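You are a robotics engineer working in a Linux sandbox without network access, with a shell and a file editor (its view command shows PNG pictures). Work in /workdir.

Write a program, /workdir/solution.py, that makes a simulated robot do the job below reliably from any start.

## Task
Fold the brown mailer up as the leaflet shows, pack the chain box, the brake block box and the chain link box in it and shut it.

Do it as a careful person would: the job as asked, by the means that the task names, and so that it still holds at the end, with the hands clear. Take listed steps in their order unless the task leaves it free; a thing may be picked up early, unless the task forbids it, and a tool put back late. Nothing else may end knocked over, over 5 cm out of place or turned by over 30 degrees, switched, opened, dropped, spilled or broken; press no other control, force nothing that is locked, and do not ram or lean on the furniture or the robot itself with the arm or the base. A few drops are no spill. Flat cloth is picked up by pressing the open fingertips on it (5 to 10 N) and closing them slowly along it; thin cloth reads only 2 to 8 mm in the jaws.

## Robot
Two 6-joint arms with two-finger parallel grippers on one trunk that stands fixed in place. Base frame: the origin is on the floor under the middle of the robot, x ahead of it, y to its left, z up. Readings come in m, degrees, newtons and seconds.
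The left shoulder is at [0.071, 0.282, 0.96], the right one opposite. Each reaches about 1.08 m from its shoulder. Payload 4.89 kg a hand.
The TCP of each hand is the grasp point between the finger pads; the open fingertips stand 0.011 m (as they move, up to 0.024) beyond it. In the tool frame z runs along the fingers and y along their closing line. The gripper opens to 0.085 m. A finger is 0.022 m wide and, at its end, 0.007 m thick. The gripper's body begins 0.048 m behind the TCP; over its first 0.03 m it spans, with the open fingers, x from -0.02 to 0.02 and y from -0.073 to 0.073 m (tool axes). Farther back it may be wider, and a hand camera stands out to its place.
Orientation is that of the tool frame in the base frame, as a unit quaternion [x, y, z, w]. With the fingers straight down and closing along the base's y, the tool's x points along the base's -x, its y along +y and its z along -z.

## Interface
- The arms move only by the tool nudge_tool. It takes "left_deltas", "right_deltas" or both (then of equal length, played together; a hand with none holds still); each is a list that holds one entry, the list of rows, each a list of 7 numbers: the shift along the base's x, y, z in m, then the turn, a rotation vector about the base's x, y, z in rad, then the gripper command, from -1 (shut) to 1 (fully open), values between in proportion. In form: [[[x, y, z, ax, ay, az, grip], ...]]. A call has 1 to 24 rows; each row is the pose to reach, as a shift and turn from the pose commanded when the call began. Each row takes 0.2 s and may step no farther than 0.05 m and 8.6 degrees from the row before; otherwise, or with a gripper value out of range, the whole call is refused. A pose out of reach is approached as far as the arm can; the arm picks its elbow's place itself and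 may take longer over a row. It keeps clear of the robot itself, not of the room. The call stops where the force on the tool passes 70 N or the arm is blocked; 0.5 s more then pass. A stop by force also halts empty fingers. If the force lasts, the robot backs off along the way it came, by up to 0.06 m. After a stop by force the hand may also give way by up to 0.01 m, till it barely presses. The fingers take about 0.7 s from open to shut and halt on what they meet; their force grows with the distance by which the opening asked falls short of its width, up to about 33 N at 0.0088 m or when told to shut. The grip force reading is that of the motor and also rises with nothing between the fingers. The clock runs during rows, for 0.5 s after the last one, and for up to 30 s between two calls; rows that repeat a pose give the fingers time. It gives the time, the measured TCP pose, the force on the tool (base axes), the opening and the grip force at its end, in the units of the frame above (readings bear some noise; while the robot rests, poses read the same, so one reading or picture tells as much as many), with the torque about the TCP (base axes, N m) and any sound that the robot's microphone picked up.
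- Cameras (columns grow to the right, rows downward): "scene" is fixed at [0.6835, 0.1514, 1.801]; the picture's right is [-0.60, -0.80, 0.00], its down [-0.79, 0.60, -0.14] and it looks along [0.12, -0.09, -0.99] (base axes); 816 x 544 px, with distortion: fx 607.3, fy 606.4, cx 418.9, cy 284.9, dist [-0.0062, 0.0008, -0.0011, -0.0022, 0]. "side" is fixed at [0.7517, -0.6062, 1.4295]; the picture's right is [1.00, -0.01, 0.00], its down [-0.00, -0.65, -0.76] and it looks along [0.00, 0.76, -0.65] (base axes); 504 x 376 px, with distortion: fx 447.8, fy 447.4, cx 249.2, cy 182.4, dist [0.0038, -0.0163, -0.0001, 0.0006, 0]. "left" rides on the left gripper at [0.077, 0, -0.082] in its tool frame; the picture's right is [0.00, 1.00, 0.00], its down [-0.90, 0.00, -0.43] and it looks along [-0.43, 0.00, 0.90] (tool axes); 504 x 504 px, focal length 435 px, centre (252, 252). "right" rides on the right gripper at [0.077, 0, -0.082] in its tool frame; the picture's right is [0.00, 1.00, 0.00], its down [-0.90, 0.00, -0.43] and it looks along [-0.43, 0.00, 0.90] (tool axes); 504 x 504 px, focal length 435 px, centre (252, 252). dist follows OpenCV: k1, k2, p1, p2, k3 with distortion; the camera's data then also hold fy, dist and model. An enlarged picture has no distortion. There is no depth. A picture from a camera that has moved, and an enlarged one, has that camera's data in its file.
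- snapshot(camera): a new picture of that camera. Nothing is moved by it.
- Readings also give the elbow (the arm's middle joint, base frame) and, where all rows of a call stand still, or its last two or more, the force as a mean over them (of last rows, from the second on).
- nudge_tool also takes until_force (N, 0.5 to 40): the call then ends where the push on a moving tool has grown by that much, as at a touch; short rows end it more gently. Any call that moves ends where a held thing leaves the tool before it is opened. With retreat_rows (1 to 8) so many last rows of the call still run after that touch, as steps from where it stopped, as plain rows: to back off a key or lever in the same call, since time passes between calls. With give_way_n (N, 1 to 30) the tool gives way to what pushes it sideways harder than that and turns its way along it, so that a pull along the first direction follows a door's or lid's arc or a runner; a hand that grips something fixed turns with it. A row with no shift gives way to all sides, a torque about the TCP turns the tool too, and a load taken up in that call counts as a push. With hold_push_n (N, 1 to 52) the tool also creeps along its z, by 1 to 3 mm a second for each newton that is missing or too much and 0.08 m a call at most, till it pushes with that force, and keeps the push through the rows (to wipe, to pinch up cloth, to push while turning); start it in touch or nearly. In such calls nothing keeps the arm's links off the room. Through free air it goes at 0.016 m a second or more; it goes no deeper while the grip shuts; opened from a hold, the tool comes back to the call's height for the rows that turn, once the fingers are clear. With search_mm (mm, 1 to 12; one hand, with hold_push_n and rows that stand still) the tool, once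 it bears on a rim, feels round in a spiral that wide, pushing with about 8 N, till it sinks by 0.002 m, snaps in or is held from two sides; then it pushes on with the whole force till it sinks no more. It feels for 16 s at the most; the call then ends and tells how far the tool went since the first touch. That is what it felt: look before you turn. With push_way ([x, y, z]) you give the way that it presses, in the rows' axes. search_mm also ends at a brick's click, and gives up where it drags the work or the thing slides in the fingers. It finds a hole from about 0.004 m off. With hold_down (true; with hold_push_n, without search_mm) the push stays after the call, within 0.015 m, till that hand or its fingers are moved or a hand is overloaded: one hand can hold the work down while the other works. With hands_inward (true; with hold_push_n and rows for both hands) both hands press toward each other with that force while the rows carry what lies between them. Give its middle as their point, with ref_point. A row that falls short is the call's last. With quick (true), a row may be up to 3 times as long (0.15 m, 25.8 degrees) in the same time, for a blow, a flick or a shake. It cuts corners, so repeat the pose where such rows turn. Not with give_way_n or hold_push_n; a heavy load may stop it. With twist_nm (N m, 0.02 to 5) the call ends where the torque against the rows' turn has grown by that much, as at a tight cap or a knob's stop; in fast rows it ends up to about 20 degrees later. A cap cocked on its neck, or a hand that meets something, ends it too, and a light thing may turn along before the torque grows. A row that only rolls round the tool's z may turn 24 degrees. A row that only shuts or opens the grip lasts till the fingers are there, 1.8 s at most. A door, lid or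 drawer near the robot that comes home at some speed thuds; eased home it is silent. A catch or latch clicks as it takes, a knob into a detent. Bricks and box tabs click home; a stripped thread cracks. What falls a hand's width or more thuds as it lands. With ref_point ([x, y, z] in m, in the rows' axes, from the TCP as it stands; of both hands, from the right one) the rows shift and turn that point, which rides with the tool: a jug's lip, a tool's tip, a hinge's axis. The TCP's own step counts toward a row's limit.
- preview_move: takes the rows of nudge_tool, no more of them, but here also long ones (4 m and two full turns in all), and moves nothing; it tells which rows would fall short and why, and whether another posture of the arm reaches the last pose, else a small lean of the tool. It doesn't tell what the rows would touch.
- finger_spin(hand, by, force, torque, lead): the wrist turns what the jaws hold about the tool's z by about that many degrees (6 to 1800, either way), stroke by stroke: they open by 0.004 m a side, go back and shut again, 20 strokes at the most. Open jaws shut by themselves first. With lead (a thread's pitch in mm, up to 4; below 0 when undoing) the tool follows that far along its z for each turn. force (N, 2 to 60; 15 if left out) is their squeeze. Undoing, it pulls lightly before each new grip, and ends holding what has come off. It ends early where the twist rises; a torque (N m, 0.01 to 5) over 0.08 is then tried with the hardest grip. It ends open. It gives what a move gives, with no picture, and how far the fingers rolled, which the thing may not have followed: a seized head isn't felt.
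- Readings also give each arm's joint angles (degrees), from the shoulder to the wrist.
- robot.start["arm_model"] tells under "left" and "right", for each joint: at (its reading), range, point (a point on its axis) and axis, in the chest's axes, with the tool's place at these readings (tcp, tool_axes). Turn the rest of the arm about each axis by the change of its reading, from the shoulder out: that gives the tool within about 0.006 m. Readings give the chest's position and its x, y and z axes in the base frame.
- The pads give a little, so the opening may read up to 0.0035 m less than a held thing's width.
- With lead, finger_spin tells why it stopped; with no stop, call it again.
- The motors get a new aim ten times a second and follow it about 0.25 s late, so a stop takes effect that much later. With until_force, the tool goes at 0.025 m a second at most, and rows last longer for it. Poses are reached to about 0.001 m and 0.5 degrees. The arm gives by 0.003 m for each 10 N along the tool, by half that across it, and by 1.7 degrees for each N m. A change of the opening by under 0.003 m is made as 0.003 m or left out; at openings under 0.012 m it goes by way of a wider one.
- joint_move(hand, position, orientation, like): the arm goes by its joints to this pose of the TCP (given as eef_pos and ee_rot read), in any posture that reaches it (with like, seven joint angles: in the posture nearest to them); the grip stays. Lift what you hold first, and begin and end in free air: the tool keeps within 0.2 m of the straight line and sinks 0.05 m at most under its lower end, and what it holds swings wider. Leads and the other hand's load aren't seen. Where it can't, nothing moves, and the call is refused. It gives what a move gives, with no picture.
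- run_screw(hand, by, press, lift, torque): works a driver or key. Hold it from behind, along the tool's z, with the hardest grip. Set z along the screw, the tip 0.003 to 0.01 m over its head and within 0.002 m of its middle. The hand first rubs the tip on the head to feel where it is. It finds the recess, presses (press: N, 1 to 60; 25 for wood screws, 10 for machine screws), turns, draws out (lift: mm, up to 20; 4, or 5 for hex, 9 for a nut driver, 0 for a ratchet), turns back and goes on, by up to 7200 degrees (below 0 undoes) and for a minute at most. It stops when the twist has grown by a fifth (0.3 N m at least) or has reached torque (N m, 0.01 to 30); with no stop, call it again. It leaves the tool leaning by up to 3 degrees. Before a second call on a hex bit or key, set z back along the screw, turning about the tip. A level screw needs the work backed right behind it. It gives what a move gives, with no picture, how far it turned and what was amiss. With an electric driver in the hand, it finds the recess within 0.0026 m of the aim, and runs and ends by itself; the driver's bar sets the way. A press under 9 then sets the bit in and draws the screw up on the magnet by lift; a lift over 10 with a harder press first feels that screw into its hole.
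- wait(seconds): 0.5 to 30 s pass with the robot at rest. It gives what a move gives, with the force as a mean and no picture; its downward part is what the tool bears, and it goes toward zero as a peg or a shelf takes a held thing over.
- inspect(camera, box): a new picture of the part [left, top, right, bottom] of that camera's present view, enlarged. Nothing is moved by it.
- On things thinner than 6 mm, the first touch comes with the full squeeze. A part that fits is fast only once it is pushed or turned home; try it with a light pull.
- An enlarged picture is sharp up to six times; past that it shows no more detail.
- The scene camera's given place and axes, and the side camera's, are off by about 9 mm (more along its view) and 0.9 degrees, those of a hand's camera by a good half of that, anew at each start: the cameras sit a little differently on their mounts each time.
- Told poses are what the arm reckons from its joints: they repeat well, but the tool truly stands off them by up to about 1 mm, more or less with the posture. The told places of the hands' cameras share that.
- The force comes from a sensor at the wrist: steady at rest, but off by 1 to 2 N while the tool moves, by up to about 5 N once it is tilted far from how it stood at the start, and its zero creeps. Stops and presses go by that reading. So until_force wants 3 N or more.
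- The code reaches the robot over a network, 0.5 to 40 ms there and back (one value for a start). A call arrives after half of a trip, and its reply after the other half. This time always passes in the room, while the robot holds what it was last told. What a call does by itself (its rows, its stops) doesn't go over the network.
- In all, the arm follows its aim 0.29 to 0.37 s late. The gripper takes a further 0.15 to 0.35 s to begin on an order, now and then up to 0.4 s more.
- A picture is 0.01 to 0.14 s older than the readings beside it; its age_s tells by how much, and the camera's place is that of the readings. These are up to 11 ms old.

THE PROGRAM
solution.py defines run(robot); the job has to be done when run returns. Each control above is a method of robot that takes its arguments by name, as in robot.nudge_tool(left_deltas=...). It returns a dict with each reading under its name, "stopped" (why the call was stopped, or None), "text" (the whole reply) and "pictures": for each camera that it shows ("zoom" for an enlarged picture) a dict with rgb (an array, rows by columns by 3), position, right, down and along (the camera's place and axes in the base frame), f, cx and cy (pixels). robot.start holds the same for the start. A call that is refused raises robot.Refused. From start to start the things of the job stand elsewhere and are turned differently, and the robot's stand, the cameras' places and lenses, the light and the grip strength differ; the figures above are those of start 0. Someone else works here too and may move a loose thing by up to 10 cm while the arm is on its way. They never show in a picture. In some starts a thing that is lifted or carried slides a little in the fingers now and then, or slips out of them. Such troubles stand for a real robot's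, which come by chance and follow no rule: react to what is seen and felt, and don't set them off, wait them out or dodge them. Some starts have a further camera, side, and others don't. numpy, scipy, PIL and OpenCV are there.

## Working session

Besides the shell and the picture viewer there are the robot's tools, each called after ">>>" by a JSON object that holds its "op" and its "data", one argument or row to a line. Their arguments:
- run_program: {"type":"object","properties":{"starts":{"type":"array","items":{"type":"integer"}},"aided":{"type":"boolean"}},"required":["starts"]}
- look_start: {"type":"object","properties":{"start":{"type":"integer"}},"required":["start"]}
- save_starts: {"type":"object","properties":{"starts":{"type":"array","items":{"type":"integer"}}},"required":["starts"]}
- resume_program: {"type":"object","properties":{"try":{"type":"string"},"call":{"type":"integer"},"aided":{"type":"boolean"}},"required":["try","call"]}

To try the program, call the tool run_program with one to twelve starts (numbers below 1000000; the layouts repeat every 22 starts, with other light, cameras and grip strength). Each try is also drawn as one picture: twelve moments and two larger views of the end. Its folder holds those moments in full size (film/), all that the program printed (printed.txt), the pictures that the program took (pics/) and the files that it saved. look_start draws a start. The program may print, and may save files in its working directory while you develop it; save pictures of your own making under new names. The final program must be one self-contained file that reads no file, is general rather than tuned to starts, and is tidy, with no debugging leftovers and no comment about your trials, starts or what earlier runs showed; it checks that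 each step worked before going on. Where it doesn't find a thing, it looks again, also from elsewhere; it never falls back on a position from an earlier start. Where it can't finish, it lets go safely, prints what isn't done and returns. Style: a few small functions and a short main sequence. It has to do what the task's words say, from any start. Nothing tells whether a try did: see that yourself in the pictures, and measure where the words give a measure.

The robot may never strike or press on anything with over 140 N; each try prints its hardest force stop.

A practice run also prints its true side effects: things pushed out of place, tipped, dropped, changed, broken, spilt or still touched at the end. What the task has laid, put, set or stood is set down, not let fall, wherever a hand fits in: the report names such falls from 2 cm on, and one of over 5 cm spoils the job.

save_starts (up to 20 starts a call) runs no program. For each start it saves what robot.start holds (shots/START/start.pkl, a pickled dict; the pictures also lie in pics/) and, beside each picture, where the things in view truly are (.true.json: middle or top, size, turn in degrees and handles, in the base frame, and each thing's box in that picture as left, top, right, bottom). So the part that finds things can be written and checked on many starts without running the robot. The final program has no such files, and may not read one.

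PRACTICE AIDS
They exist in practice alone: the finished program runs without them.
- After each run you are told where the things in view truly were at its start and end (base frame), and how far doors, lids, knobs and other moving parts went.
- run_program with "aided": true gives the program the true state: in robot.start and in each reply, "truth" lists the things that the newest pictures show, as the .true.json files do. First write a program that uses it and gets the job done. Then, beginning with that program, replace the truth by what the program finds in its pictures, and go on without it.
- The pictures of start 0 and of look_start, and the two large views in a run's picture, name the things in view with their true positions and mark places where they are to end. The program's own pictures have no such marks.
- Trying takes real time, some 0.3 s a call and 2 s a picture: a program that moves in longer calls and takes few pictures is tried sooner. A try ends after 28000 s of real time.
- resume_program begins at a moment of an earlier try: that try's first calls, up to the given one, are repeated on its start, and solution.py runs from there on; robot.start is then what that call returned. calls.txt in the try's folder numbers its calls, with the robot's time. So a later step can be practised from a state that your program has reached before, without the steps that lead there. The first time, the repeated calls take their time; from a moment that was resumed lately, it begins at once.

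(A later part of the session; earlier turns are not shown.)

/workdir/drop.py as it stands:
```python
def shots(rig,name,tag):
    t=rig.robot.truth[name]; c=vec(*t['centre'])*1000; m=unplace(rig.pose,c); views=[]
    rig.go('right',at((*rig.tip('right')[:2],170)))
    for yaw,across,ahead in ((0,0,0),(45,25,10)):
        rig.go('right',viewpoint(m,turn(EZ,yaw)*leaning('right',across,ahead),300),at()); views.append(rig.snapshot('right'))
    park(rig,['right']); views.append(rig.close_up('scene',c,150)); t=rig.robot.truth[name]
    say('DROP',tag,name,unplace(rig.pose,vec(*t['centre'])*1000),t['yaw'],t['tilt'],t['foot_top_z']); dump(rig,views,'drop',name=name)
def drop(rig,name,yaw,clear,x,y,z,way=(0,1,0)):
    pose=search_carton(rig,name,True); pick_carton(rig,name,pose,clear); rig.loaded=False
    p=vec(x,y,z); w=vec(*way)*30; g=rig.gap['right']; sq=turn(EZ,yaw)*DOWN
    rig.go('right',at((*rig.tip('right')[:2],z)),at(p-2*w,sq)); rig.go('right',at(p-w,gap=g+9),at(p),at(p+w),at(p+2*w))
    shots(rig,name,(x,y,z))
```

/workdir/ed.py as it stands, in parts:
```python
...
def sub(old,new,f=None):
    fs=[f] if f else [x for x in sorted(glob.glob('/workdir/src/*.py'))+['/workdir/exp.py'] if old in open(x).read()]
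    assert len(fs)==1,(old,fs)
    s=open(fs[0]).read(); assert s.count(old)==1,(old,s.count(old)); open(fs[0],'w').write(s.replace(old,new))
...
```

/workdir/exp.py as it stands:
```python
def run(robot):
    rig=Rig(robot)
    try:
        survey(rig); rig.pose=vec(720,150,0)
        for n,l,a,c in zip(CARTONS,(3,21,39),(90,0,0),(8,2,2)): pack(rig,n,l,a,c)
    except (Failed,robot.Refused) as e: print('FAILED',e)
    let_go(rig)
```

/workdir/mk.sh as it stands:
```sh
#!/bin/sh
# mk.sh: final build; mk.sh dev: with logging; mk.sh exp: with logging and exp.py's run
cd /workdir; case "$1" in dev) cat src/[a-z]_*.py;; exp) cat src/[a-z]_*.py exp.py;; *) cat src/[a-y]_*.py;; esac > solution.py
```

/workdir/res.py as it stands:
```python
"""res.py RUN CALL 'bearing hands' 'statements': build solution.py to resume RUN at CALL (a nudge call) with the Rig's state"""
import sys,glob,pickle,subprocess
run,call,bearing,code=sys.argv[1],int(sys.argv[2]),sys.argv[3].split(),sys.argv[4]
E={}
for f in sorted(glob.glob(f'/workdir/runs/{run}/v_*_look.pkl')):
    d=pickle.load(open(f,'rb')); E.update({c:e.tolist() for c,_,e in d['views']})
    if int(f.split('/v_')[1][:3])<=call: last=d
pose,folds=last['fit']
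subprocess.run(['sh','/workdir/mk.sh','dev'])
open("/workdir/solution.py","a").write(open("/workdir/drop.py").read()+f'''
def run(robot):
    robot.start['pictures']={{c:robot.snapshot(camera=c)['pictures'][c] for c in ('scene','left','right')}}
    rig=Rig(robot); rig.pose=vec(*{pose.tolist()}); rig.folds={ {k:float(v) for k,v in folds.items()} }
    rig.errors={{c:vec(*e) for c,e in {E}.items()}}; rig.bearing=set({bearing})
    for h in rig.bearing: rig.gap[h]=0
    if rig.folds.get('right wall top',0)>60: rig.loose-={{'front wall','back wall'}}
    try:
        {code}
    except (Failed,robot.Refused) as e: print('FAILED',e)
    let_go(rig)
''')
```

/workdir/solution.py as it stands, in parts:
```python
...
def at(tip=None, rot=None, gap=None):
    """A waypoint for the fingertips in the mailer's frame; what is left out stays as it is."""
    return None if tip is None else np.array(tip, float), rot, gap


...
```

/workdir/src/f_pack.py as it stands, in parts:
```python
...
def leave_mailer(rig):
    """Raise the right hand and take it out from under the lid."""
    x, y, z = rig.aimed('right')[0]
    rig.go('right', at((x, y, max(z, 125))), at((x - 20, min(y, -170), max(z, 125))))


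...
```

```bash
cd /workdir && cat src/e_steps.py src/z_dev.py
```

```text
# ------------------------------------------------------- looking and holding

def park(rig, hands):
    """Take the hands out of the overhead camera's view of the table."""
    rig.move({hand: [at(unplace(rig.pose, vec(450, 50 + SIDE[hand] * 480, TABLE + 300)), rig.frame.inv() * DOWN, 0)]
              for hand in hands}, speed=220)


def survey(rig):
    """Find the blank, and calibrate the cameras on it."""
    park(rig, HANDS)
    fixed = sorted(set(rig.errors) - set(HANDS))
    for camera in (fixed * 3)[:3]:
        pose, score = find_blank(rig.snapshot(camera))
        if score < .45:
            continue
        views = [rig.close_up(camera, place(pose, EX * 80), 300) for camera in fixed]
        rig.pose = vec(*pose[:2], 0)
        for hand, stations in (('left', ((20, 130, 0, 0), (20, -130, 0, 0), (60, 0, 60, -14), (40, 0, -90, 5))),
                               ('right', ((40, 0, 70, 28), (20, -130, 0, 15)))):
            for x, y, yaw, ahead in stations:
                rig.go(hand, viewpoint(vec(x, y, 0), turn(EZ, yaw) * leaning(hand, 0, ahead), 380), at(), speed=220)
                views.append(rig.snapshot(hand))
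            park(rig, [hand])
        with contextlib.suppress(Failed):
            rig.pose = calibrate(views)
            return
    raise Failed('the flat mailer is not found')


def look(rig, hand, expected=()):
    """Update the mailer's pose and folds from a free hand's camera and the overhead one."""
    rig.folds.update(expected)
    loose = [name for name in rig.folds if name in expected or name in rig.loose]
    for bearing, span, unsure, least in ((40, 25, expected, .23), (25, 50, loose, .2), (50, 110, loose, .14)):
        rig.go(hand, lookout(hand, bearing), at())
        views = [rig.snapshot(hand), rig.close_up('scene', place(rig.pose, (20, 0, 40)), 205 + span)]
        pose, folds = fit_mailer(views, rig.pose, rig.folds, loose, unsure, span)
        if clarity(views, pose, folds) > least:
            rig.pose, rig.folds = pose, folds
            return
    raise Failed('the mailer cannot be made out')


def pin(rig, hand, x, y, rot, force=30):
    """Hold the floor down with the shut fingers."""
    rig.go(hand, at((x, y, 45), rot, 0), at((x, y, 13)))
    rig.press(hand, force, 7, hold_down=True)
    eased = rig.aimed(hand)[0] + rig.force(hand) * (.3, .3, 0)
    rig.go(hand, *[at(eased)] * 3, hold_push_n=force, push_way=[0, 0, -1], hold_down=True)
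    need(rig.force(hand)[2] > force / 2, 'the fingers do not bear on the floor of the mailer')


def pinches(rig, hand, layers):
    """Shut the fingers, and tell whether so many layers of card are between them."""
    rig.go(hand, *jaws(0, 4))
    return abs(rig.opening(hand) - layers * CARD - 1) < 2.6


def grip_wall(rig, hand):
    """Shut the fingers on the side wall that they straddle, and hold the box down by it."""
    need(pinches(rig, hand, 3), f'the {hand} wall is not between the fingers')
    rig.press(hand, 14, hold_down=True)


def clamp(rig, hand):
    """Hold the box by the finished side wall on this hand's side."""
    s = SIDE[hand]
    rig.go(hand, at((-70, s * 130, 120), leaning(hand, 0, 35), 30), at((-60, s * 90, 100)), at((-25, s * 90, 50)))
    grip_wall(rig, hand)


def slide_to_height(rig, hand, z):
    """Move the fingers up or down the side wall that they straddle."""
    tip = rig.tip(hand)
    rig.go(hand, at(tip), *jaws(20, 2), at((0, tip[1], z)))


def unclamp(rig, hand):
    tip = rig.tip(hand)
    rig.go(hand, at(tip), *jaws(24, 2), at(tip + (-35, 0, 55)), at(tip + (-45, SIDE[hand] * 50, 75)))


def slide_blank(rig, goal, edge):
    """Hold the blank between fingertips in two opposite notches and slide it, first sideways to clear the cartons."""
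    def notches(poses, play, height):
        def notch(hand, pose):
            tip = place(pose, (diagonal * SIDE[hand] * (68.5 + play), SIDE[hand] * (148 + play), height[hand]))
            return at(unplace(rig.pose, tip), rig.frame.inv() * outreach(hand, tip) * turn(EZ, pose[2]) * DOWN, 0)
        return {hand: [notch(hand, pose) for pose in poses] for hand in HANDS}

    diagonal = -1 if rig.pose[2] < -3 and place(rig.pose, (-80, -160, 0))[0] < edge + 15 else 1
    for z in (70, 6):
        rig.move(notches([rig.pose], 12, dict.fromkeys(HANDS, z)))
    push = {'hold_push_n': 4, 'push_way': [0, 0, -1]}
    rig.move(dict.fromkeys(HANDS, jaws(0, 5)), **push)
    on_table = {hand: rig.aimed(hand)[0][2] for hand in HANDS}
    aside = vec(rig.pose[0], max(rig.pose[1], goal[1]), rig.pose[2])
    rig.move(notches([rig.pose, *np.linspace(aside, goal, 9)], 1, on_table), speed=50, spin=15, **push)
    rig.pose = goal.copy()
    for z in (6, 80):
        rig.move(notches([goal], 8, dict.fromkeys(HANDS, z)))
    rig.move({hand: [at((-40, s * 220, 150))] for hand, s in SIDE.items()})


def place_blank(rig):
    """Bring the blank square to the table's edge, its front wall overhanging, and clear of the cartons."""
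    park(rig, HANDS)
    view = rig.snapshot('scene')
    edge = find_table_edge(view, rig.pose[1])
    goal = vec(edge + 76, 215, 0)
    for name in CARTONS:
        pose, score = find_carton(view, name, BOARD, *RIGHT_REACH, 3)
        if score > .6:
            x, y, _ = place(pose, rim(rectangle(-85, 85, -50, 50), 0, 10)[0]).T
            goal[1] = max(goal[1], *y + np.interp(x - goal[0], (80, 160), (270, 175)))
    for _ in range(5):
        if (abs(goal - rig.pose) < (6, 10, 3)).all():
            return
        slide_blank(rig, goal, edge)
        look(rig, 'left')
    raise Failed('the blank does not slide to the edge of the table')


# ------------------------------------------------------------------ folding

def fold(rig, hand, panel, rest, step, *details):
    """Repeat a folding step until the pictures show the panel resting near this angle."""
    for _ in range(3):
        step(rig, hand, *details)
        look(rig, hand, {panel: rest})
        if rig.folds[panel] * np.sign(rest) > abs(rest) - 8 - abs(rest) / 8:
            return
    raise Failed(f'the {panel} does not stay folded')


def raise_back_wall(rig, hand):
    """Tip the blank over the table's edge, get a finger under the tuck flap and swing it over."""
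    def under_flap(angle):
        slip = np.interp(angle, (0, 45, 90, 130), (25, 22, 12, 0))
        return at((56.5 + 197 * cos(angle) + 13 * sin(min(angle, 90)), 59, 1.5 + 197 * sin(angle) - slip))

    place_blank(rig)
    scoop = turn(EZ, 13) * leaning('left', 62) * turn(EZ, -30)
    rig.move({'left': [at((100, 150, 120), DOWN, 0), at((250, 125, 50), scoop), at((250, 115, 26))],
              'right': [at((-124, -60, 120), leaning('right', 25, 10), 0), at((-124, -30, 60)), at((-124, -30, 12))]})
    rig.go('right', at((-124, -30, -7)), speed=20)
    rig.go('left', at((250, 59, 26)), speed=80)
    rig.move({'left': [at((252, 59, 18))], 'right': [at((-124, -30, 15))]}, speed=20)
    slanted = aim((1, .35, -1.1), -EX)
    rig.go('right', at((-60, -10, 60), slanted))
    pin(rig, 'right', -31, 0, slanted)
    rig.go('left', *map(under_flap, (*range(20, 131, 10), 134)))
    rig.go('left', *map(under_flap, range(130, 45, -10)))
    rig.shift('left', EY * 160)
    rig.go('left', at((0, 230, 200)))
    rig.go('right', at((-31, 0, 30)), at((-20, -10, 50)), at((20, -20, 50), leaning('right', 35, 5)))


def raise_front_wall(rig, hand):
    def outside(angle, radius=55):
        rot = leaning(hand, 0, np.interp(angle, (40, 100), (35, 0)))
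        face = vec(-56.5, 45, 1.5) + turn(EY, angle).apply((-radius, 0, -1.5))
        return at(face + rot.apply(EX * 11), rot, 0)

    rig.go(hand, at((-160, 45, 60)), outside(10, 82), outside(-9, 82), outside(-10, 70))
    rig.go(hand, *[outside(angle, np.interp(angle, (0, 40), (64, 55))) for angle in range(1, 142, 10)])
    rig.wait(10)
    rig.go(hand, *map(outside, (120, 100, 80, 65)), outside(60, 95))


def fold_ear(rig, hand, end):
    """Sweep an ear in past square; end is -1 for the front one and 1 for the back one."""
    s = SIDE[hand]

    def sweep(x, y, swivel=0, z=18):
        return at((end * x, s * y, z), turn(EZ, s * end * swivel) * leaning(hand, 56), 0)

    rig.go(hand, sweep(40, 200, 0, 130), sweep(95, 185, 0, 40), sweep(95, 126))
    rig.go(hand, sweep(62, 126), sweep(42, 120), sweep(28, 106, 10), sweep(22, 88, 15), sweep(22, 70, 18),
           sweep(28, 55, 18), sweep(39.5 + 1.5 * end, 46, 18), speed=80)
    rig.wait(1.5)
    rig.go(hand, sweep(28, 55, 18), sweep(22, 70, 18), sweep(24, 120, 10), sweep(30, 185, 0, 40), sweep(0, 200, 0, 130))


def crease_inner_wall(rig, hand):
    """Lift the inner wall by friction on its edge, and push it over so that it stays upright."""
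    s, first = SIDE[hand], max(0, rig.folds.get(f'{hand} inner wall', 0))
    inward, flap, y = -s * EY, vec(0, s * 71, -1.5), s * (189 + 69 * cos(first))
    rig.go(hand, at((0, y, 90), aim(-EZ, inward), 0), at((0, y, 5)))
    rig.go(hand, at((0, y, -4)), until_force=3, speed=10)
    rig.go(hand, at((0, y - s * 2, rig.tip(hand)[2] + .4)))
    rig.go(hand, *[at()] * 7, hold_push_n=5, push_way=rig.frame.apply(inward).tolist())
    crease = rig.aimed(hand)[0] - turn(s * EX, first).apply(flap)

    def on_edge(angle):
        return at(crease + turn(s * EX, first + angle).apply(flap + inward * 2.5 * min(1, angle / 6)))

    def on_face(angle, radius=52):
        return at(vec(0, s * 185, 3) + turn(s * EX, angle).apply((0, s * radius, -1.5)))

    rig.go(hand, *map(on_edge, (1.5, 3, 5, 8, 12, 16, *np.arange(20, 77 - first, 5.6))))
    rig.go(hand, on_face(86, 62), on_face(95, 54), *map(on_face, np.linspace(105, 160, 6)), speed=60)
    rig.wait(8)
    rig.go(hand, on_face(130), on_face(100), on_face(70, 55), on_face(60, 100), on_face(70, 140))


def hold_back_wall(rig):
    """Pull the back wall upright by its left ear, and hold the box down by that ear."""
    def on_ear(angle, back=0, gap=0):
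        tilt, rot = turn(EY, 90 - angle), leaning('left', 0, 16)
        return at(vec(56.5, 0, 1.5) + tilt.apply(vec(-24, 90, 9) - rot.apply(EZ * back)), tilt * rot, gap)

    angle = rig.folds['back wall']
    rig.go('left', at((20, 200, 130), DOWN), on_ear(angle, 85, 30), on_ear(angle, 30, 30), *jaws(12, 2),
           on_ear(angle, 0, 12))
    need(pinches(rig, 'left', 1), 'the ear is not between the fingers')
    rig.go('left', *[on_ear(a, -1) for a in np.linspace(angle, 92, 5)])
    rig.press('left', 25, 7, hold_down=True)
    look(rig, 'right', {'back wall': 90})
    need(rig.folds['back wall'] > 80, 'the back wall is not upright')


def right_front_wall(rig):
    """Push the front wall upright."""
    rig.go('right', at((-110, -120, 110), leaning('right', 20), 0), at((-110, -65, 55)), at((-70, -65, 55)))
    rig.go('right', at((-110, -65, 55)))


def raise_outer_wall(rig, hand):
    """Pinch the upright inner wall and lift the outer wall by it."""
    s = SIDE[hand]

    def pinch(angle, gap=0, back=0):
        across = 10 - .6 * angle
        crease = vec(-15, s * (93.3 + 80 * cos(angle)), 1.5 + 80 * sin(angle))
        return at(crease + turn(EX, -s * across).apply(EZ * (45 + back)), leaning(hand, across, 13), gap)

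    rig.go(hand, pinch(0, 40, 60), pinch(0, 40))
    need(pinches(rig, hand, 1), f'the {hand} inner wall is not between the fingers')
    rig.go(hand, *map(pinch, (5, 10, 20, 30, 40, 50)), speed=40)
    rig.wait(3)
    need(rig.opening(hand) > 1.5 and abs(rig.force(hand)[1]) < 15, f'the {hand} outer wall does not come up')
    rig.go(hand, pinch(40), pinch(30))
    rig.go(hand, *jaws(30, 2), pinch(30, 30, 50))
    rig.folds.update({f'{hand} outer wall': 29, f'{hand} inner wall': 72})
    look(rig, hand)


def roll_side(rig, hand):
    """Push the outer wall upright with one finger, then squeeze the inner wall down over the ears."""
    s = SIDE[hand]

    def outer_finger(y, z, across, gap):
        rot = leaning(hand, across, 10)
        return at(vec(-8, s * y, z) - rot.apply(EY * s * gap / 2), rot, gap)

    rig.clicks = 0
    rig.go(hand, outer_finger(240, 120, 20, 58), outer_finger(225, 35, 55, 70), outer_finger(160, 28, 55, 70))
    rig.go(hand, outer_finger(140, 45, 55, 70), outer_finger(118, 57, 52, 66), outer_finger(96, 58, 45, 58), speed=100)
    rig.go(hand, outer_finger(96, 56, 30, 58), outer_finger(96, 53, 15, 56), outer_finger(96, 50, 0, 50))
    for gap in (35, 22, 14, 10, 6):
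        rig.go(hand, outer_finger(min(95.5, 90 + gap / 2), 46, 0, gap), at(), speed=40)
    rot = leaning(hand, 0, 15)
    rig.go(hand, *jaws(15, 2), at((-5, s * 89, 46), rot), at((0, s * 88.5, 14)), speed=60)
    rig.go(hand, at((0, s * 90, 13), rot, 0), *jaws(0))


def prop_front_wall(rig):
    """Let the ear go and keep the front wall upright, so that its ear is out of the wall top's way."""
    tip = rig.tip('left')
    rig.go('left', at(tip + EZ * 2), *jaws(14, 2), at(tip + (-20, 0, 82)), at((-90, 60, 90)),
           *[at((x, 60, 55)) for x in (-88, -78, -72, -68, -65)], speed=240)


def lock_side(rig, hand):
    """Press the wall's top down with the palm till its tabs click into the floor's slots."""
    for force in (38, 50):
        rig.press(hand, force)
    rig.press(hand, 45, 8, gap=20)
    for _ in range(3):
        if rig.clicks < 2:
            rig.press(hand, 52, 8, gap=0)
            rig.press(hand, 52, 8, gap=20)
    need(rig.clicks >= 2, f'the tabs of the {hand} wall do not click home')
    slide_to_height(rig, hand, 46)
    rig.folds.update({name: 90 for name in PANELS if re.search('wall|ear', name) and OTHER[hand] not in name})
    rig.loose -= {'front wall', 'back wall'}


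def seat_side(rig, hand):
    """Press the first wall's top once more: it only lies flat now that the front wall stands square."""
    slide_to_height(rig, hand, 14)
    rig.press(hand, 45, 8)
    slide_to_height(rig, hand, 46)


# ------------------------------------------------------------------ the lid

LID_CREASE = vec(57.5, 0, 74.6)
LID = 108.4


def upward(angle):
    """The direction that is tilted from straight up toward the front by this angle."""
    return vec(-sin(angle), 0, cos(angle))


def lean_lid_back(rig, hand):
    """Bend the lid back, so that its wings clear the side walls; the push is nearly in line with the holding hand."""
    s = SIDE[hand]
    arc = [at(LID_CREASE + 145 * upward(angle) - (8, s * 30, 0)) for angle in (10, 0, -10, -20, -30)]
    beside = at((0, s * 60, 240), aim((.55, -s * .65, -.55), -EX), 0)
    rig.go(hand, beside, *arc, speed=80)
    rig.wait(4)
    rig.go(hand, *arc[::-1], beside)


def crease_tuck_flap(rig, hand):
    """Slide the open fingers onto the flap from the side, pinch it and turn it in past square."""
    s, first = SIDE[hand], (rig.folds['lid'], rig.folds.get('tuck flap', 0))

    def pinch(lid, flap, y=30, gap=0):
        along = upward(lid + flap)
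        return at(LID_CREASE + LID * upward(lid) + 36 * along + EY * s * y, aim(-along - .7 * s * EY, s * EY), gap)

    rig.go(hand, at((0, s * 130, 260)), pinch(*first, 125, 50), pinch(*first, gap=50))
    need(pinches(rig, hand, 1), 'the tuck flap is not between the fingers')
    rig.go(hand, *[pinch(*angles) for angles in np.linspace(first, (-38, 108), 11)])
    rig.wait(6)
    rig.go(hand, pinch(-30, 85), pinch(-22, 65))
    rig.go(hand, *jaws(40, 2), pinch(-22, 65, 125, 40))


def crease_wing(rig, hand):
    """Sweep one of the lid's wings in past square."""
    s, tilt = SIDE[hand], turn(EY, 4 - rig.folds['lid'])

    def sweep(out, y, swivel=0, up=40):
        return at(LID_CREASE + tilt.apply((-out, s * y, up)), tilt * turn(EZ, s * swivel) * leaning(hand, 62), 0)

    rig.go(hand, sweep(40, 200, 0, 70), sweep(-35, 185), sweep(-35, 129))
    rig.go(hand, sweep(-10, 129), sweep(5, 126), sweep(19, 118), sweep(31, 103, 10), sweep(35, 82, 15),
           sweep(35, 63, 18), sweep(28, 48, 18), sweep(16, 39, 18), speed=80)
    rig.wait(1.5)
    rig.go(hand, sweep(28, 48, 18), sweep(35, 63, 18), sweep(33, 114, 10), sweep(40, 200, 0, 70))


def shut_lid(rig, hand):
    """Straddle the fold between lid and tuck flap, steer the flap in and press the lid home."""
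    s = SIDE[hand]
    crease = LID_CREASE + EY * s * 15

    def straddle(lid, flap, slack=0, above=0):
        ahead = np.clip(lid + flap - 146, 0, 25)
        across, off_lid = upward(ahead - 90), upward(lid - 90)
        front = (LID * upward(lid) + 43 * upward(lid + flap)
                 + upward(lid + flap - 90) * (1.5 + above + 7 * max(0, cos(lid + flap))))
        gap = min(85, (1.5 - front @ off_lid) / (across @ off_lid) + slack)
        return at(crease + front + across * gap / 2, aim(-upward(ahead), s * EY), gap)

    def on_lid(lid, ahead):
        rear = 66 * upward(lid) + 1.5 * upward(lid - 90)
        return at(crease + rear - upward(ahead - 90) * 42.5, aim(-upward(ahead), s * EY), 85)

    lid, flap = rig.folds['lid'], rig.folds['tuck flap']
    if lid < 60:
        need(lid < 20, 'the tuck flap has missed the box')
        rig.go(hand, at((20, s * 150, 270)), straddle(lid, flap, 50, 35), straddle(lid, flap, 50, 4))
        rig.go(hand, straddle(lid - 2, 72, 50), straddle(lid, 85, 50), straddle(-8, 100, 40), straddle(5, 112, 25),
               straddle(8, 112), speed=25)
        rig.go(hand, *[straddle(angle, 113) for angle in (20, 30, 40, 50, 57)], straddle(64, 110), speed=25)
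    else:
        rig.go(hand, on_lid(64, 25))
    rig.go(hand, on_lid(64, 25), on_lid(72, 18), on_lid(80, 10), on_lid(86, 4), on_lid(92, 0), speed=15)
    rig.wait(3)
    rig.shift(hand, EZ * 60)
    rig.folds['tuck flap'] = 90




# ---- dev only
import sys, pickle, time as _time
np.set_printoptions(precision=1, suppress=True, linewidth=200)
def say(*a):
    with open('log.txt', 'a') as f: print(*a, file=f)
def short(n): return ''.join(w[0] for w in n.replace('brown mailer ','').replace('lid wing','wing').split())
class Spy:
    def __init__(s, robot):
        s.r=robot; s.start=robot.start; s.Refused=robot.Refused; s.n=0; s.state={}; s.rig=None; s.truth={}; s.note(robot.start)
    def note(s,r):
        for t in r.get('truth',[]): s.truth[t['name']]=dict(t,call=s.n)
    def true_pose(s):
        m=s.truth.get('brown mailer')
        return m and vec(m['centre'][0]*1000,m['centre'][1]*1000,(m['yaw']+270)%360-180)
    def true_folds(s): return {k[13:].replace('lid wing','wing'):t['now'] for k,t in s.truth.items() if 'now' in t}
    def __getattr__(s, name):
        def call(**kw):
            r=getattr(s.r,name)(**kw); s.n+=1; s.note(r); g=s.rig
            f=sys._getframe(1)
            while 'self' in f.f_locals or f.f_code.co_name.startswith('<'): f=f.f_back
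            o=f"{s.n} {f.f_code.co_name}:{f.f_lineno-f.f_code.co_firstlineno}"+('' if name=='nudge_tool' else ' '+name[:4]+' '+kw.get('camera',''))
            j=lambda v:','.join(str(round(x)) for x in v)
            if g and 'left_eef_pos' in r:
                old=g.reply; g.reply=r
                for h in HANDS:
                    if h+'_deltas' in kw or np.linalg.norm(g.force(h))>40:
                        o+=f" {h[0].upper()}({j(g.tip(h))})"+(f" F({j(g.force(h))})" if np.linalg.norm(g.force(h))>2.5 else '')+(f" o{g.opening(h):.1f}" if g.opening(h)>.5 else '')
                g.reply=old
            n={short(k):str(round(v)) for k,v in s.true_folds().items()}
            if g and s.truth.get('brown mailer'):
                p=s.true_pose(); n['M']=j(unplace(g.pose,vec(*p[:2],TABLE))[:2])+f",{p[2]-g.pose[2]:.0f}".replace('-0','0')+(f"t{s.truth['brown mailer']['tilt']}" if s.truth['brown mailer']['tilt'] else '')
            for k in CARTONS:
                t=s.truth.get(k)
                if g and t and t['call']==s.n and 'left_eef_pos' in r:
                    key=(tuple(t['centre']),t['tilt'])
                    if s.state.setdefault(k,key)!=key: o+=f" {short(k)}=({j(unplace(g.pose,vec(*t['centre'])*1000))})"+(f"t{t['tilt']}" if t['tilt'] else ''); s.state[k]=key
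            o+=''.join(f' {k}={v}' for k,v in sorted(n.items()) if s.state.get(k,'0')!=v); s.state.update(n)
            if name in ('nudge_tool','wait','joint_move'):
                extra=[l for l in r['text'].split('\n') if not l.startswith(('left_','right_','chest','time','stops so','truth')) and 'joints allow' not in l]
                if extra: o+=' >> '+' | '.join(extra)[:160]
            say(o)
            for c,p in r.get('pictures',{}).items(): p['call']=s.n
            return r
        return call
def dump(g,views,tag,**more):
    s=g.robot
    pickle.dump(dict(views=[(v.camera,{**v.data,'rgb':cv2.imencode('.png',v.data['rgb'])[1]},v.error.copy()) for v in views],pose=g.pose,folds=dict(g.folds),
        true_pose=s.true_pose(),true_folds=s.true_folds(),truth=s.truth,hands={h:g.aimed(h) for h in HANDS},**more),open(f'v_{s.n:03}_{tag}.pkl','wb'))
_Rig=Rig
class Rig(_Rig):
    def __init__(s,robot):
        spy=Spy(robot); super().__init__(spy); spy.rig=s
        global RIG; RIG=s
_clar=clarity
def clarity(views,pose,folds):
    c=_clar(views,pose,folds); s=RIG.robot; tf=s.true_folds(); dump(RIG,views,'look',fit=(pose,folds))
    if tf: say(f"  fit {c:.2f}",*[f"{short(k)}{folds[k]-tf[k]:+.0f}" for k in folds if k in tf and abs(folds[k]-tf[k])>3.5],*([pose-s.true_pose()] if abs(pose-s.true_pose()).max()>2 else []))
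    else: say(f"  fit {c:.2f}",pose,*[f"{short(k)}={folds[k]:.0f}" for k in folds if folds[k]!=RIG.folds[k]])
    return c
_fc=find_carton
def find_carton(view,name,level,*a):
    p,sc=_fc(view,name,level,*a); t=RIG.robot.truth.get(name); dump(RIG,[view],'carton',name=name); e=p.copy()
    if t: e-=vec(t['centre'][0]*1000,t['centre'][1]*1000,t['yaw']); e[2]=(e[2]+90)%180-90
    say(f"  {short(name)}@{level:.0f} {sc:.2f}",e); return p,sc
_cal=calibrate
def calibrate(views):
    dump(RIG,views,'cal'); return _cal(views)
```

```bash
cd /workdir; cat G; cat fin.py; cat ed.py; ./G 070_start63 195 260
```

```text
#!/bin/sh
# G run first last: one log, compact
awk -v a=${2:-0} -v b=${3:-9999} '{if($1+0>0)n=$1+0} n>=a&&n<=b' /workdir/runs/$1/log.txt | grep -v ' insp [a-z]*$\| snap [a-z]*$\|^[0-9]* look:[0-9] [LR]([-0-9,]*)$' | sed 's/stopped in row \([0-9]*\) ([a-z]* hand): the force on the tool changed.*/touch\1/; s/; the commanded pose.*//' | cut -c1-200
from dv import *
for r in sorted(glob.glob('runs/'+sys.argv[1]+'*')):
    d=pickle.load(open(sorted(glob.glob(r+'/v_*look.pkl'))[-1],'rb')); L=open(r+'/log.txt').read()
    drops=[(m[0],m[1]) for m in re.findall(r'set_down:3 R\(-?\d+,-?\d+,(\d+)\).*?(?:b=\(-?\d+,-?\d+,(\d+)\)|\n)',L)]
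    F=max((np.linalg.norm(eval(m)),m) for m in re.findall(r'F(\([-\d,]*\))',L))
    print(r[5:],{short(k):round(v) for k,v in d['true_folds'].items() if abs(v-90)>2.6 or k=='lid'},drops,F[1],len(re.findall('lock_side:[78]',L)),open(r+'/printed.txt').read().strip()[-60:])
import glob
def sub(old,new,f=None):
    fs=[f] if f else [x for x in sorted(glob.glob('/workdir/src/*.py'))+['/workdir/exp.py'] if old in open(x).read()]
    assert len(fs)==1,(old,fs)
    s=open(fs[0]).read(); assert s.count(old)==1,(old,s.count(old)); open(fs[0],'w').write(s.replace(old,new))
def func(name,new):
    import re
    for f in sorted(glob.glob('/workdir/src/[a-y]*.py')):
        s=open(f).read(); m=re.search(rf'^def {name}\(.*?\n\n\n',s,re.S|re.M)
        if m: open(f,'w').write(s[:m.start()]+(new.strip('\n')+'\n\n\n' if new else '')+s[m.end():]); return
    raise KeyError(name)
195 unclamp:2 L(-50,140,123) o24.1 bw=90
196 draw_box_near:4 R(-6,-92,42) o9.6 M=-6,-2,0
197 draw_box_near:5 R(-6,-148,42) o9.6 M=-6,-57,0 l=-15
198 draw_box_near:7 R(-7,-92,42) F(-3,-1,15) o9.6 M=-7,-2,0
  fit 0.39 liw+4
202 clamp:3 L(-25,90,51) F(1,0,3) o30.4 M=0,0,-1 fw=90
203 pinches:2 L(-25,90,49) o9.6 M=0,0,0 liw=87
204 grip_wall:3 L(-25,90,49) F(-1,1,14) o9.6
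205 unclamp:2 R(-47,-141,116) o23.7 M=0,0,-1 rwt=92
206 look:5 R(-92,-115,323) M=0,0,0
  fit 0.43
209 park:2 R(-213,-638,300) M=1,1,0
  cb@9 1.35 [-1.5 -0.5  0. ]
211 close_in:4 R(117,-282,108) o72.4 M=1,1,1
  cb@9 1.38 [ 0.6 -2.6  0. ]
  cb@27 0.80 [-0.9 -5.6  2.5]
213 close_in:4 R(119,-285,43) o72.4
  cb@9 1.38 [ 1.2 -3.7  0. ]
  cb@27 0.84 [  1.2 -21.7  -2.5]
215 close_in:6 R(119,-286,39) o72.4
216 pick_carton:8 R(119,-286,9) o72.4 >> touch11
217 pick_carton:11 R(120,-286,18) o51.6 cb=(119,-282,19)
218 pick_carton:13 R(120,-285,111) F(0,1,-4) o51.6 cb=(119,-282,111)t1 lwt=93
219 pack:8 R(-11,-149,110) o48.4 cb=(-12,-194,9) >> heard: thud | stopped in row 11 (right hand): the held thing left the tool
220 leave_mailer:3 R(-31,-170,109) o48.4
221 park:2 R(-212,-638,299) M=1,1,0
  cb@9 1.25 [ 2.5  3.5 -2. ]
223 close_in:4 R(-10,-191,109) o72.8
  cb@9 1.21 [ 0.3 -4.4  0. ]
  cb@27 0.89 [-16.2 -19.4   0. ]
225 close_in:4 R(-12,-198,43) o72.8
  cb@9 1.06 [-17.1 -10.7   0. ]
  cb@27 0.71 [ 8.4 -9.2  0. ]
227 close_in:6 R(-29,-205,39) o72.8
228 pick_carton:8 R(-29,-205,17) o72.8 >> touch8
229 leave_mailer:3 R(-49,-205,110) o72.8
230 search_carton:6 R(49,-355,378)
  cb@9 0.48 [ 485.5 -242.5  -86. ]
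232 leave_mailer:3 R(30,-354,378)
233 park:2 R(-212,-638,300)
  cb@9 1.25 [ 2.5  3.5 -2. ]
235 close_in:4 R(-9,-191,109) o72.4
  cb@9 1.21 [ 1.2 -4.4  0. ]
  cb@27 0.87 [-16.8  -4.4   0. ]
237 close_in:4 R(-10,-199,43) o72.4
  cb@9 1.04 [-16.8 -11.    0. ]
  cb@27 0.70 [ 7.2 -9.5  0. ]
239 close_in:6 R(-28,-206,39) o72.4
240 pick_carton:8 R(-29,-206,18) o72.4 >> touch8
241 leave_mailer:3 R(-49,-206,110) o72.4
242 park:2 R(-212,-637,300) M=1,0,0
  cb@9 1.25 [ 2.5  3.5 -2. ]
244 close_in:4 R(-10,-190,109) o72.4 M=1,1,0
  cb@9 1.22 [ 0.6 -5.5  0. ]
  cb@27 0.88 [-15.9 -19.    0. ]
246 close_in:4 R(-12,-199,43) o72.4 M=1,0,0
  cb@9 1.04 [-16.4 -11.7   0. ]
  cb@27 0.73 [  7.6 -10.2   0. ]
248 close_in:6 R(-28,-206,39) o72.4
249 pick_carton:8 R(-28,-206,18) o72.4 >> touch8
250 leave_mailer:3 R(-48,-206,110) o72.4
251 search_carton:6 R(50,-354,378)
  cb@9 0.44 [ 491.5 -242.5  -90. ]
253 leave_mailer:3 R(30,-354,378)
254 park:2 R(-212,-637,299)
  cb@9 1.25 [ 2.5  3.5 -2. ]
256 close_in:4 R(-10,-191,109) o72.0
  cb@9 1.23 [ 0.4 -4.8  0. ]
  cb@27 0.90 [-16.1 -18.3   0. ]
258 close_in:4 R(-12,-199,42) o72.0
  cb@9 1.05 [-16.6 -11.3   0. ]
  cb@27 0.72 [  8.9 -11.3  -2.5]
260 close_in:6 R(-29,-206,39) o72.0
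```

```bash
cd /workdir && sed -i 's/search_carton(rig,name,True)/search_carton(rig,name)/' drop.py && python3 - <<'E'
from ed import *
sub("at((x, y, max(z, 125))), at((x - 20, min(y, -170), max(z, 125)))","at((x, y, max(z, 118))), at((x - 20, min(y, -170), max(z, 125)))")
E
python3 res.py 070_start63 209 left "pack(rig, 'chain box', CARD, 90, 9.5); pack(rig, 'brake block box', CARD + 18, 0, 2); pack(rig, 'chain link box', CARD + 36, 0, 2); look(rig,'right')" && tail -12 solution.py | cut -c1-200
```

```text
    shots(rig,name,(x,y,z))

def run(robot):
    robot.start['pictures']={c:robot.snapshot(camera=c)['pictures'][c] for c in ('scene','left','right')}
    rig=Rig(robot); rig.pose=vec(*[669.4000000000001, 205.06225985952972, -0.6499999999999981]); rig.folds={'back wall': 90.0, 'front wall': 90.0, 'left front ear': 90.0, 'left back ear': 90.0, 'left 
    rig.errors={c:vec(*e) for c,e in {'left': [-2.664829010698291, 2.001145328511428, -3.3242437336808344, 0.037764574196050435, 0.4925928856464019, 0.23506820916746704], 'scene': [-1.3631412221947992
    for h in rig.bearing: rig.gap[h]=0
    if rig.folds.get('right wall top',0)>60: rig.loose-={'front wall','back wall'}
    try:
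        pack(rig, 'chain box', CARD, 90, 9.5); pack(rig, 'brake block box', CARD + 18, 0, 2); pack(rig, 'chain link box', CARD + 36, 0, 2); look(rig,'right')
    except (Failed,robot.Refused) as e: print('FAILED',e)
    let_go(rig)
```

>>> {"op": "resume_program", "data": {
  "try": "070_start63",
  "call": 209,
  "aided": true
}}

```text
start 63: the program ran to its end; ended at 603 s after 68 calls; force stops 0; side effects: none; picture: runs/073_start63/film.png
truly, at the start (base frame, m): brown mailer middle [0.722, 0.28, 0.741], turned -75.0 degrees; chain box middle [0.785, -0.078, 0.758], turned 100.0 degrees; brown mailer inside top [0.726, 0.281, 0.743], turned -75.0 degrees; brake block box middle [0.871, -0.062, 0.758], turned 95.0 degrees; chain link box middle [0.957, -0.059, 0.757], turned 102.0 degrees; brown mailer left wall top middle [0.678, 0.444, 0.741], turned to 0.0 degrees (shut 90.0, open 0.0); brown mailer left outer wall middle [0.688, 0.405, 0.741], turned to -0.0 degrees (shut 90.0, open 0.0); brown mailer left front ear middle [0.604, 0.367, 0.741], turned to -0.0 degrees (shut 90.0, open 0.0); brown mailer left inner wall middle [0.668, 0.482, 0.741], turned to 0.0 degrees (shut 90.0, open 0.0); brown mailer left back ear middle [0.781, 0.414, 0.741], turned to 0.0 degrees (shut 90.0, open 0.0); brown mailer front wall middle [0.632, 0.256, 0.741], turned to 0.0 degrees (shut 90.0, open 0.0); brown mailer back wall middle [0.812, 0.304, 0.741], turned to -0.0 degrees (shut 90.0, open 0.0); brown mailer left lid wing middle [0.872, 0.432, 0.741], turned to 0.0 degrees (shut 90.0, open 0.0); brown mailer right front ear middle [0.663, 0.145, 0.741], turned to -0.0 degrees (shut 90.0, open 0.0); brown mailer lid middle [0.9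, 0.327, 0.741], turned to -0.0 degrees (shut 90.0, open 0.0); brown mailer right outer wall middle [0.755, 0.154, 0.741], turned to -0.0 degrees (shut 90.0, open 0.0)
truly, at the end (base frame, m): brown mailer middle [0.669, 0.205, 0.741], turned -90.0 degrees; chain box middle [0.667, 0.196, 0.752], turned 90.0 degrees; brown mailer inside top [0.673, 0.205, 0.743], turned -90.0 degrees; brake block box middle [0.672, 0.195, 0.77], turned 0.0 degrees; chain link box middle [0.673, 0.195, 0.787], turned 0.0 degrees; brown mailer left wall top middle [0.669, 0.295, 0.814], turned to 92.1 degrees (shut 90.0, open 0.0); brown mailer left lid wing middle [0.738, 0.315, 0.868], turned to 5.4 degrees (shut 90.0, open 0.0); brown mailer left front ear middle [0.637, 0.295, 0.777], turned to 89.5 degrees (shut 90.0, open 0.0); brown mailer left outer wall middle [0.669, 0.299, 0.778], turned to 89.6 degrees (shut 90.0, open 0.0); brown mailer left inner wall middle [0.669, 0.292, 0.778], turned to 87.4 degrees (shut 90.0, open 0.0)
truly, parts that move: brown mailer left wall top turns from 90 (shut) to 0 (open) degrees: 0 at the start, 0 to 93.5 on the way, 92.1 at the end; brown mailer left outer wall turns from 90 (shut) to 0 (open) degrees: -0 at the start, -0 to 89.9 on the way, 89.6 at the end; brown mailer left front ear turns from 90 (shut) to 0 (open) degrees: -0 at the start, -0 to 89.5 on the way, 89.5 at the end; brown mailer left inner wall turns from 90 (shut) to 0 (open) degrees: 0 at the start, 0 to 87.4 on the way, 87.4 at the end; brown mailer left back ear turns from 90 (shut) to 0 (open) degrees: 0 at the start, 0 to 0 on the way, 0 at the end; brown mailer front wall turns from 90 (shut) to 0 (open) degrees: 0 at the start, 0 to 89.9 on the way, 89.7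 at the end; brown mailer back wall turns from 90 (shut) to 0 (open) degrees: -0 at the start, -0 to 90.4 on the way, 89.4 at the end; brown mailer left lid wing turns from 90 (shut) to 0 (open) degrees: 0 at the start, 0 to 5.4 on the way, 5.4 at the end
```

```bash
cd /workdir && ./G 073_start63; cat runs/073_start63/printed.txt | tail
```

```text
1 park:2 R(-212,-637,299) M=1,1,0 bw=90 fw=90 l=-15 lfe=90 liw=87 low=90 lw=5 lwt=94 rfe=90 riw=88 row=90 rwt=92
  cb@9 1.37 [-1.5 -0.5  0. ]
3 close_in:4 R(117,-282,109) o72.4 M=1,1,1 rw=-1
  cb@0 1.30 [-1.   2.3  0. ]
  cb@9 1.37 [ 0.5 -2.2  0. ]
  cb@18 1.14 [ 0.5 -5.2  0. ]
  cb@27 0.80 [-1.  -5.2  2.5]
5 close_in:4 R(119,-284,43) o72.4
  cb@0 1.25 [-1.4  5.1  0. ]
  cb@9 1.37 [ 0.1 -2.4  0. ]
  cb@18 0.93 [  3.1 -12.9   0. ]
  cb@27 0.82 [  0.1 -21.9  -2.5]
7 close_in:10 R(119,-284,40) o72.4
8 pick_carton:11 R(119,-284,9) o72.4 lwt=93 >> touch11
9 pick_carton:17 R(118,-284,18) o51.6 cb=(118,-283,18)
10 pick_carton:19 R(118,-285,48) F(0,1,-3) o51.6 cb=(118,-283,49)
11 lay_in_mailer:6 R(-5,-10,99) o51.6 cb=(-5,-8,99)
12 set_down:3 R(-2,-10,29) o51.6 cb=(-1,-8,29) >> touch19
13 set_down:6 R(-2,-11,30) F(2,1,3) o56.8 cb=(-1,-9,12) M=1,1,0 bw=89
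14 set_down:7 R(-4,-10,99) o57.6
  cb@3 1.38 [-0.4 -1.1  1. ]
16 leave_mailer:3 R(-24,-170,125) o57.2
17 park:2 R(-213,-637,300)
  bbb@9 1.00 [-3.5  4.5 -3. ]
19 close_in:4 R(201,-260,109) o68.0
  bbb@0 1.23 [0.6 3.  0. ]
  bbb@9 1.27 [ 0.6 -1.5  0. ]
  bbb@18 1.13 [ 0.6 -6.   0. ]
  bbb@27 0.87 [ -0.9 -12.    0. ]
21 close_in:4 R(205,-266,43) o68.0
  bbb@0 1.12 [1.7 6.1 2.5]
  bbb@9 1.22 [ 0.2 -2.9  0. ]
  bbb@18 0.86 [ 1.7 -4.4  0. ]
  bbb@27 0.68 [-14.8 -11.9   0. ]
23 close_in:10 R(205,-267,39) o68.0 M=1,1,1
24 pick_carton:11 R(205,-267,9) o68.0 >> touch11
25 pick_carton:17 R(205,-267,11) o48.0 bbb=(205,-264,18)
26 pick_carton:19 R(205,-268,48) o48.0 bbb=(205,-265,55)t1
27 lay_in_mailer:6 R(-4,-10,99) o48.0 bbb=(0,-10,106)t1
28 set_down:3 R(0,-10,23) o48.0 bbb=(4,-10,30) >> touch18
29 set_down:6 R(0,-10,23) o54.3
30 set_down:7 R(-4,-11,98) o54.3
  bbb@21 0.93 [-3.8 -1.2  2.5]
32 leave_mailer:3 R(-24,-171,125) o54.3
33 park:2 R(-213,-638,300) M=1,0,1
  clb@9 1.05 [-2.  2. -2.]
35 close_in:4 R(268,-267,109) o62.4
  clb@0 1.27 [1.2 2.8 0.5]
  clb@9 1.31 [-0.3 -1.7  0.5]
  clb@18 1.18 [-0.3 -7.7  0.5]
  clb@27 0.85 [ -3.3 -13.7   0.5]
37 close_in:4 R(285,-265,44) o62.4
  clb@0 1.17 [1.4 3.4 0.5]
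  clb@9 1.22 [ 1.4 -2.6  0.5]
  clb@18 0.99 [ -0.1 -13.1  -2. ]
  clb@27 0.74 [ -4.6 -16.1   0.5]
39 close_in:10 R(287,-266,40) o62.4
40 shove_carton:6 R(317,-261,60)
41 shove_carton:7 R(335,-254,15)
42 shove_carton:8 R(267,-270,16) clb=(232,-275,17)
43 shove_carton:9 R(267,-271,60)
44 close_in:4 R(235,-278,109) o62.4
  clb@0 1.18 [0.2 2.  1. ]
  clb@9 1.22 [ 1.7 -2.5  1. ]
  clb@18 1.10 [ 1.7 -5.5 -1.5]
  clb@27 0.80 [  3.2 -10.    1. ]
46 close_in:4 R(233,-279,44) o62.4
  clb@0 1.13 [-0.2  2.8  1. ]
  clb@9 1.21 [ 1.3 -3.2  1. ]
  clb@18 1.03 [  4.3 -10.7   1. ]
  clb@27 0.76 [  2.8 -19.7  -1.5]
48 close_in:10 R(233,-279,39) o62.4
49 pick_carton:11 R(233,-279,9) o62.4 >> touch11
50 pick_carton:17 R(233,-279,11) o41.6 clb=(233,-275,18)
51 pick_carton:19 R(233,-279,49) o41.6 clb=(232,-275,55)t1
52 lay_in_mailer:6 R(-4,-10,98) o41.6 clb=(0,-10,105)t1
53 set_down:3 R(1,-10,41) F(1,1,3) o41.6 clb=(5,-10,48)t1
54 set_down:6 R(1,-10,41) o48.0 clb=(5,-10,48)
55 set_down:7 R(-4,-10,97) o48.0
  clb@39 1.08 [-2.8 -1.4  1. ]
57 leave_mailer:3 R(-24,-170,125) o48.0 clb=(5,-10,47)
58 look:5 R(-91,-114,323) clb=(5,-10,48)
  fit 0.45
61 park:2 R(-217,-637,300) M=0,0,0
62 release:4 L(-24,91,49) F(2,2,2) o24.4 bbb=(3,-11,30) clb=(4,-10,47) lwt=92
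63 back_out:1 L(-65,92,106) o24.8 cb=(-3,-9,12) bbb=(2,-10,30) clb=(3,-10,47) M=-1,0,0 rwt=91
64 rise:2 L(-66,92,240) o24.8 tf=-1
65 park:2 L(-222,325,300)
```

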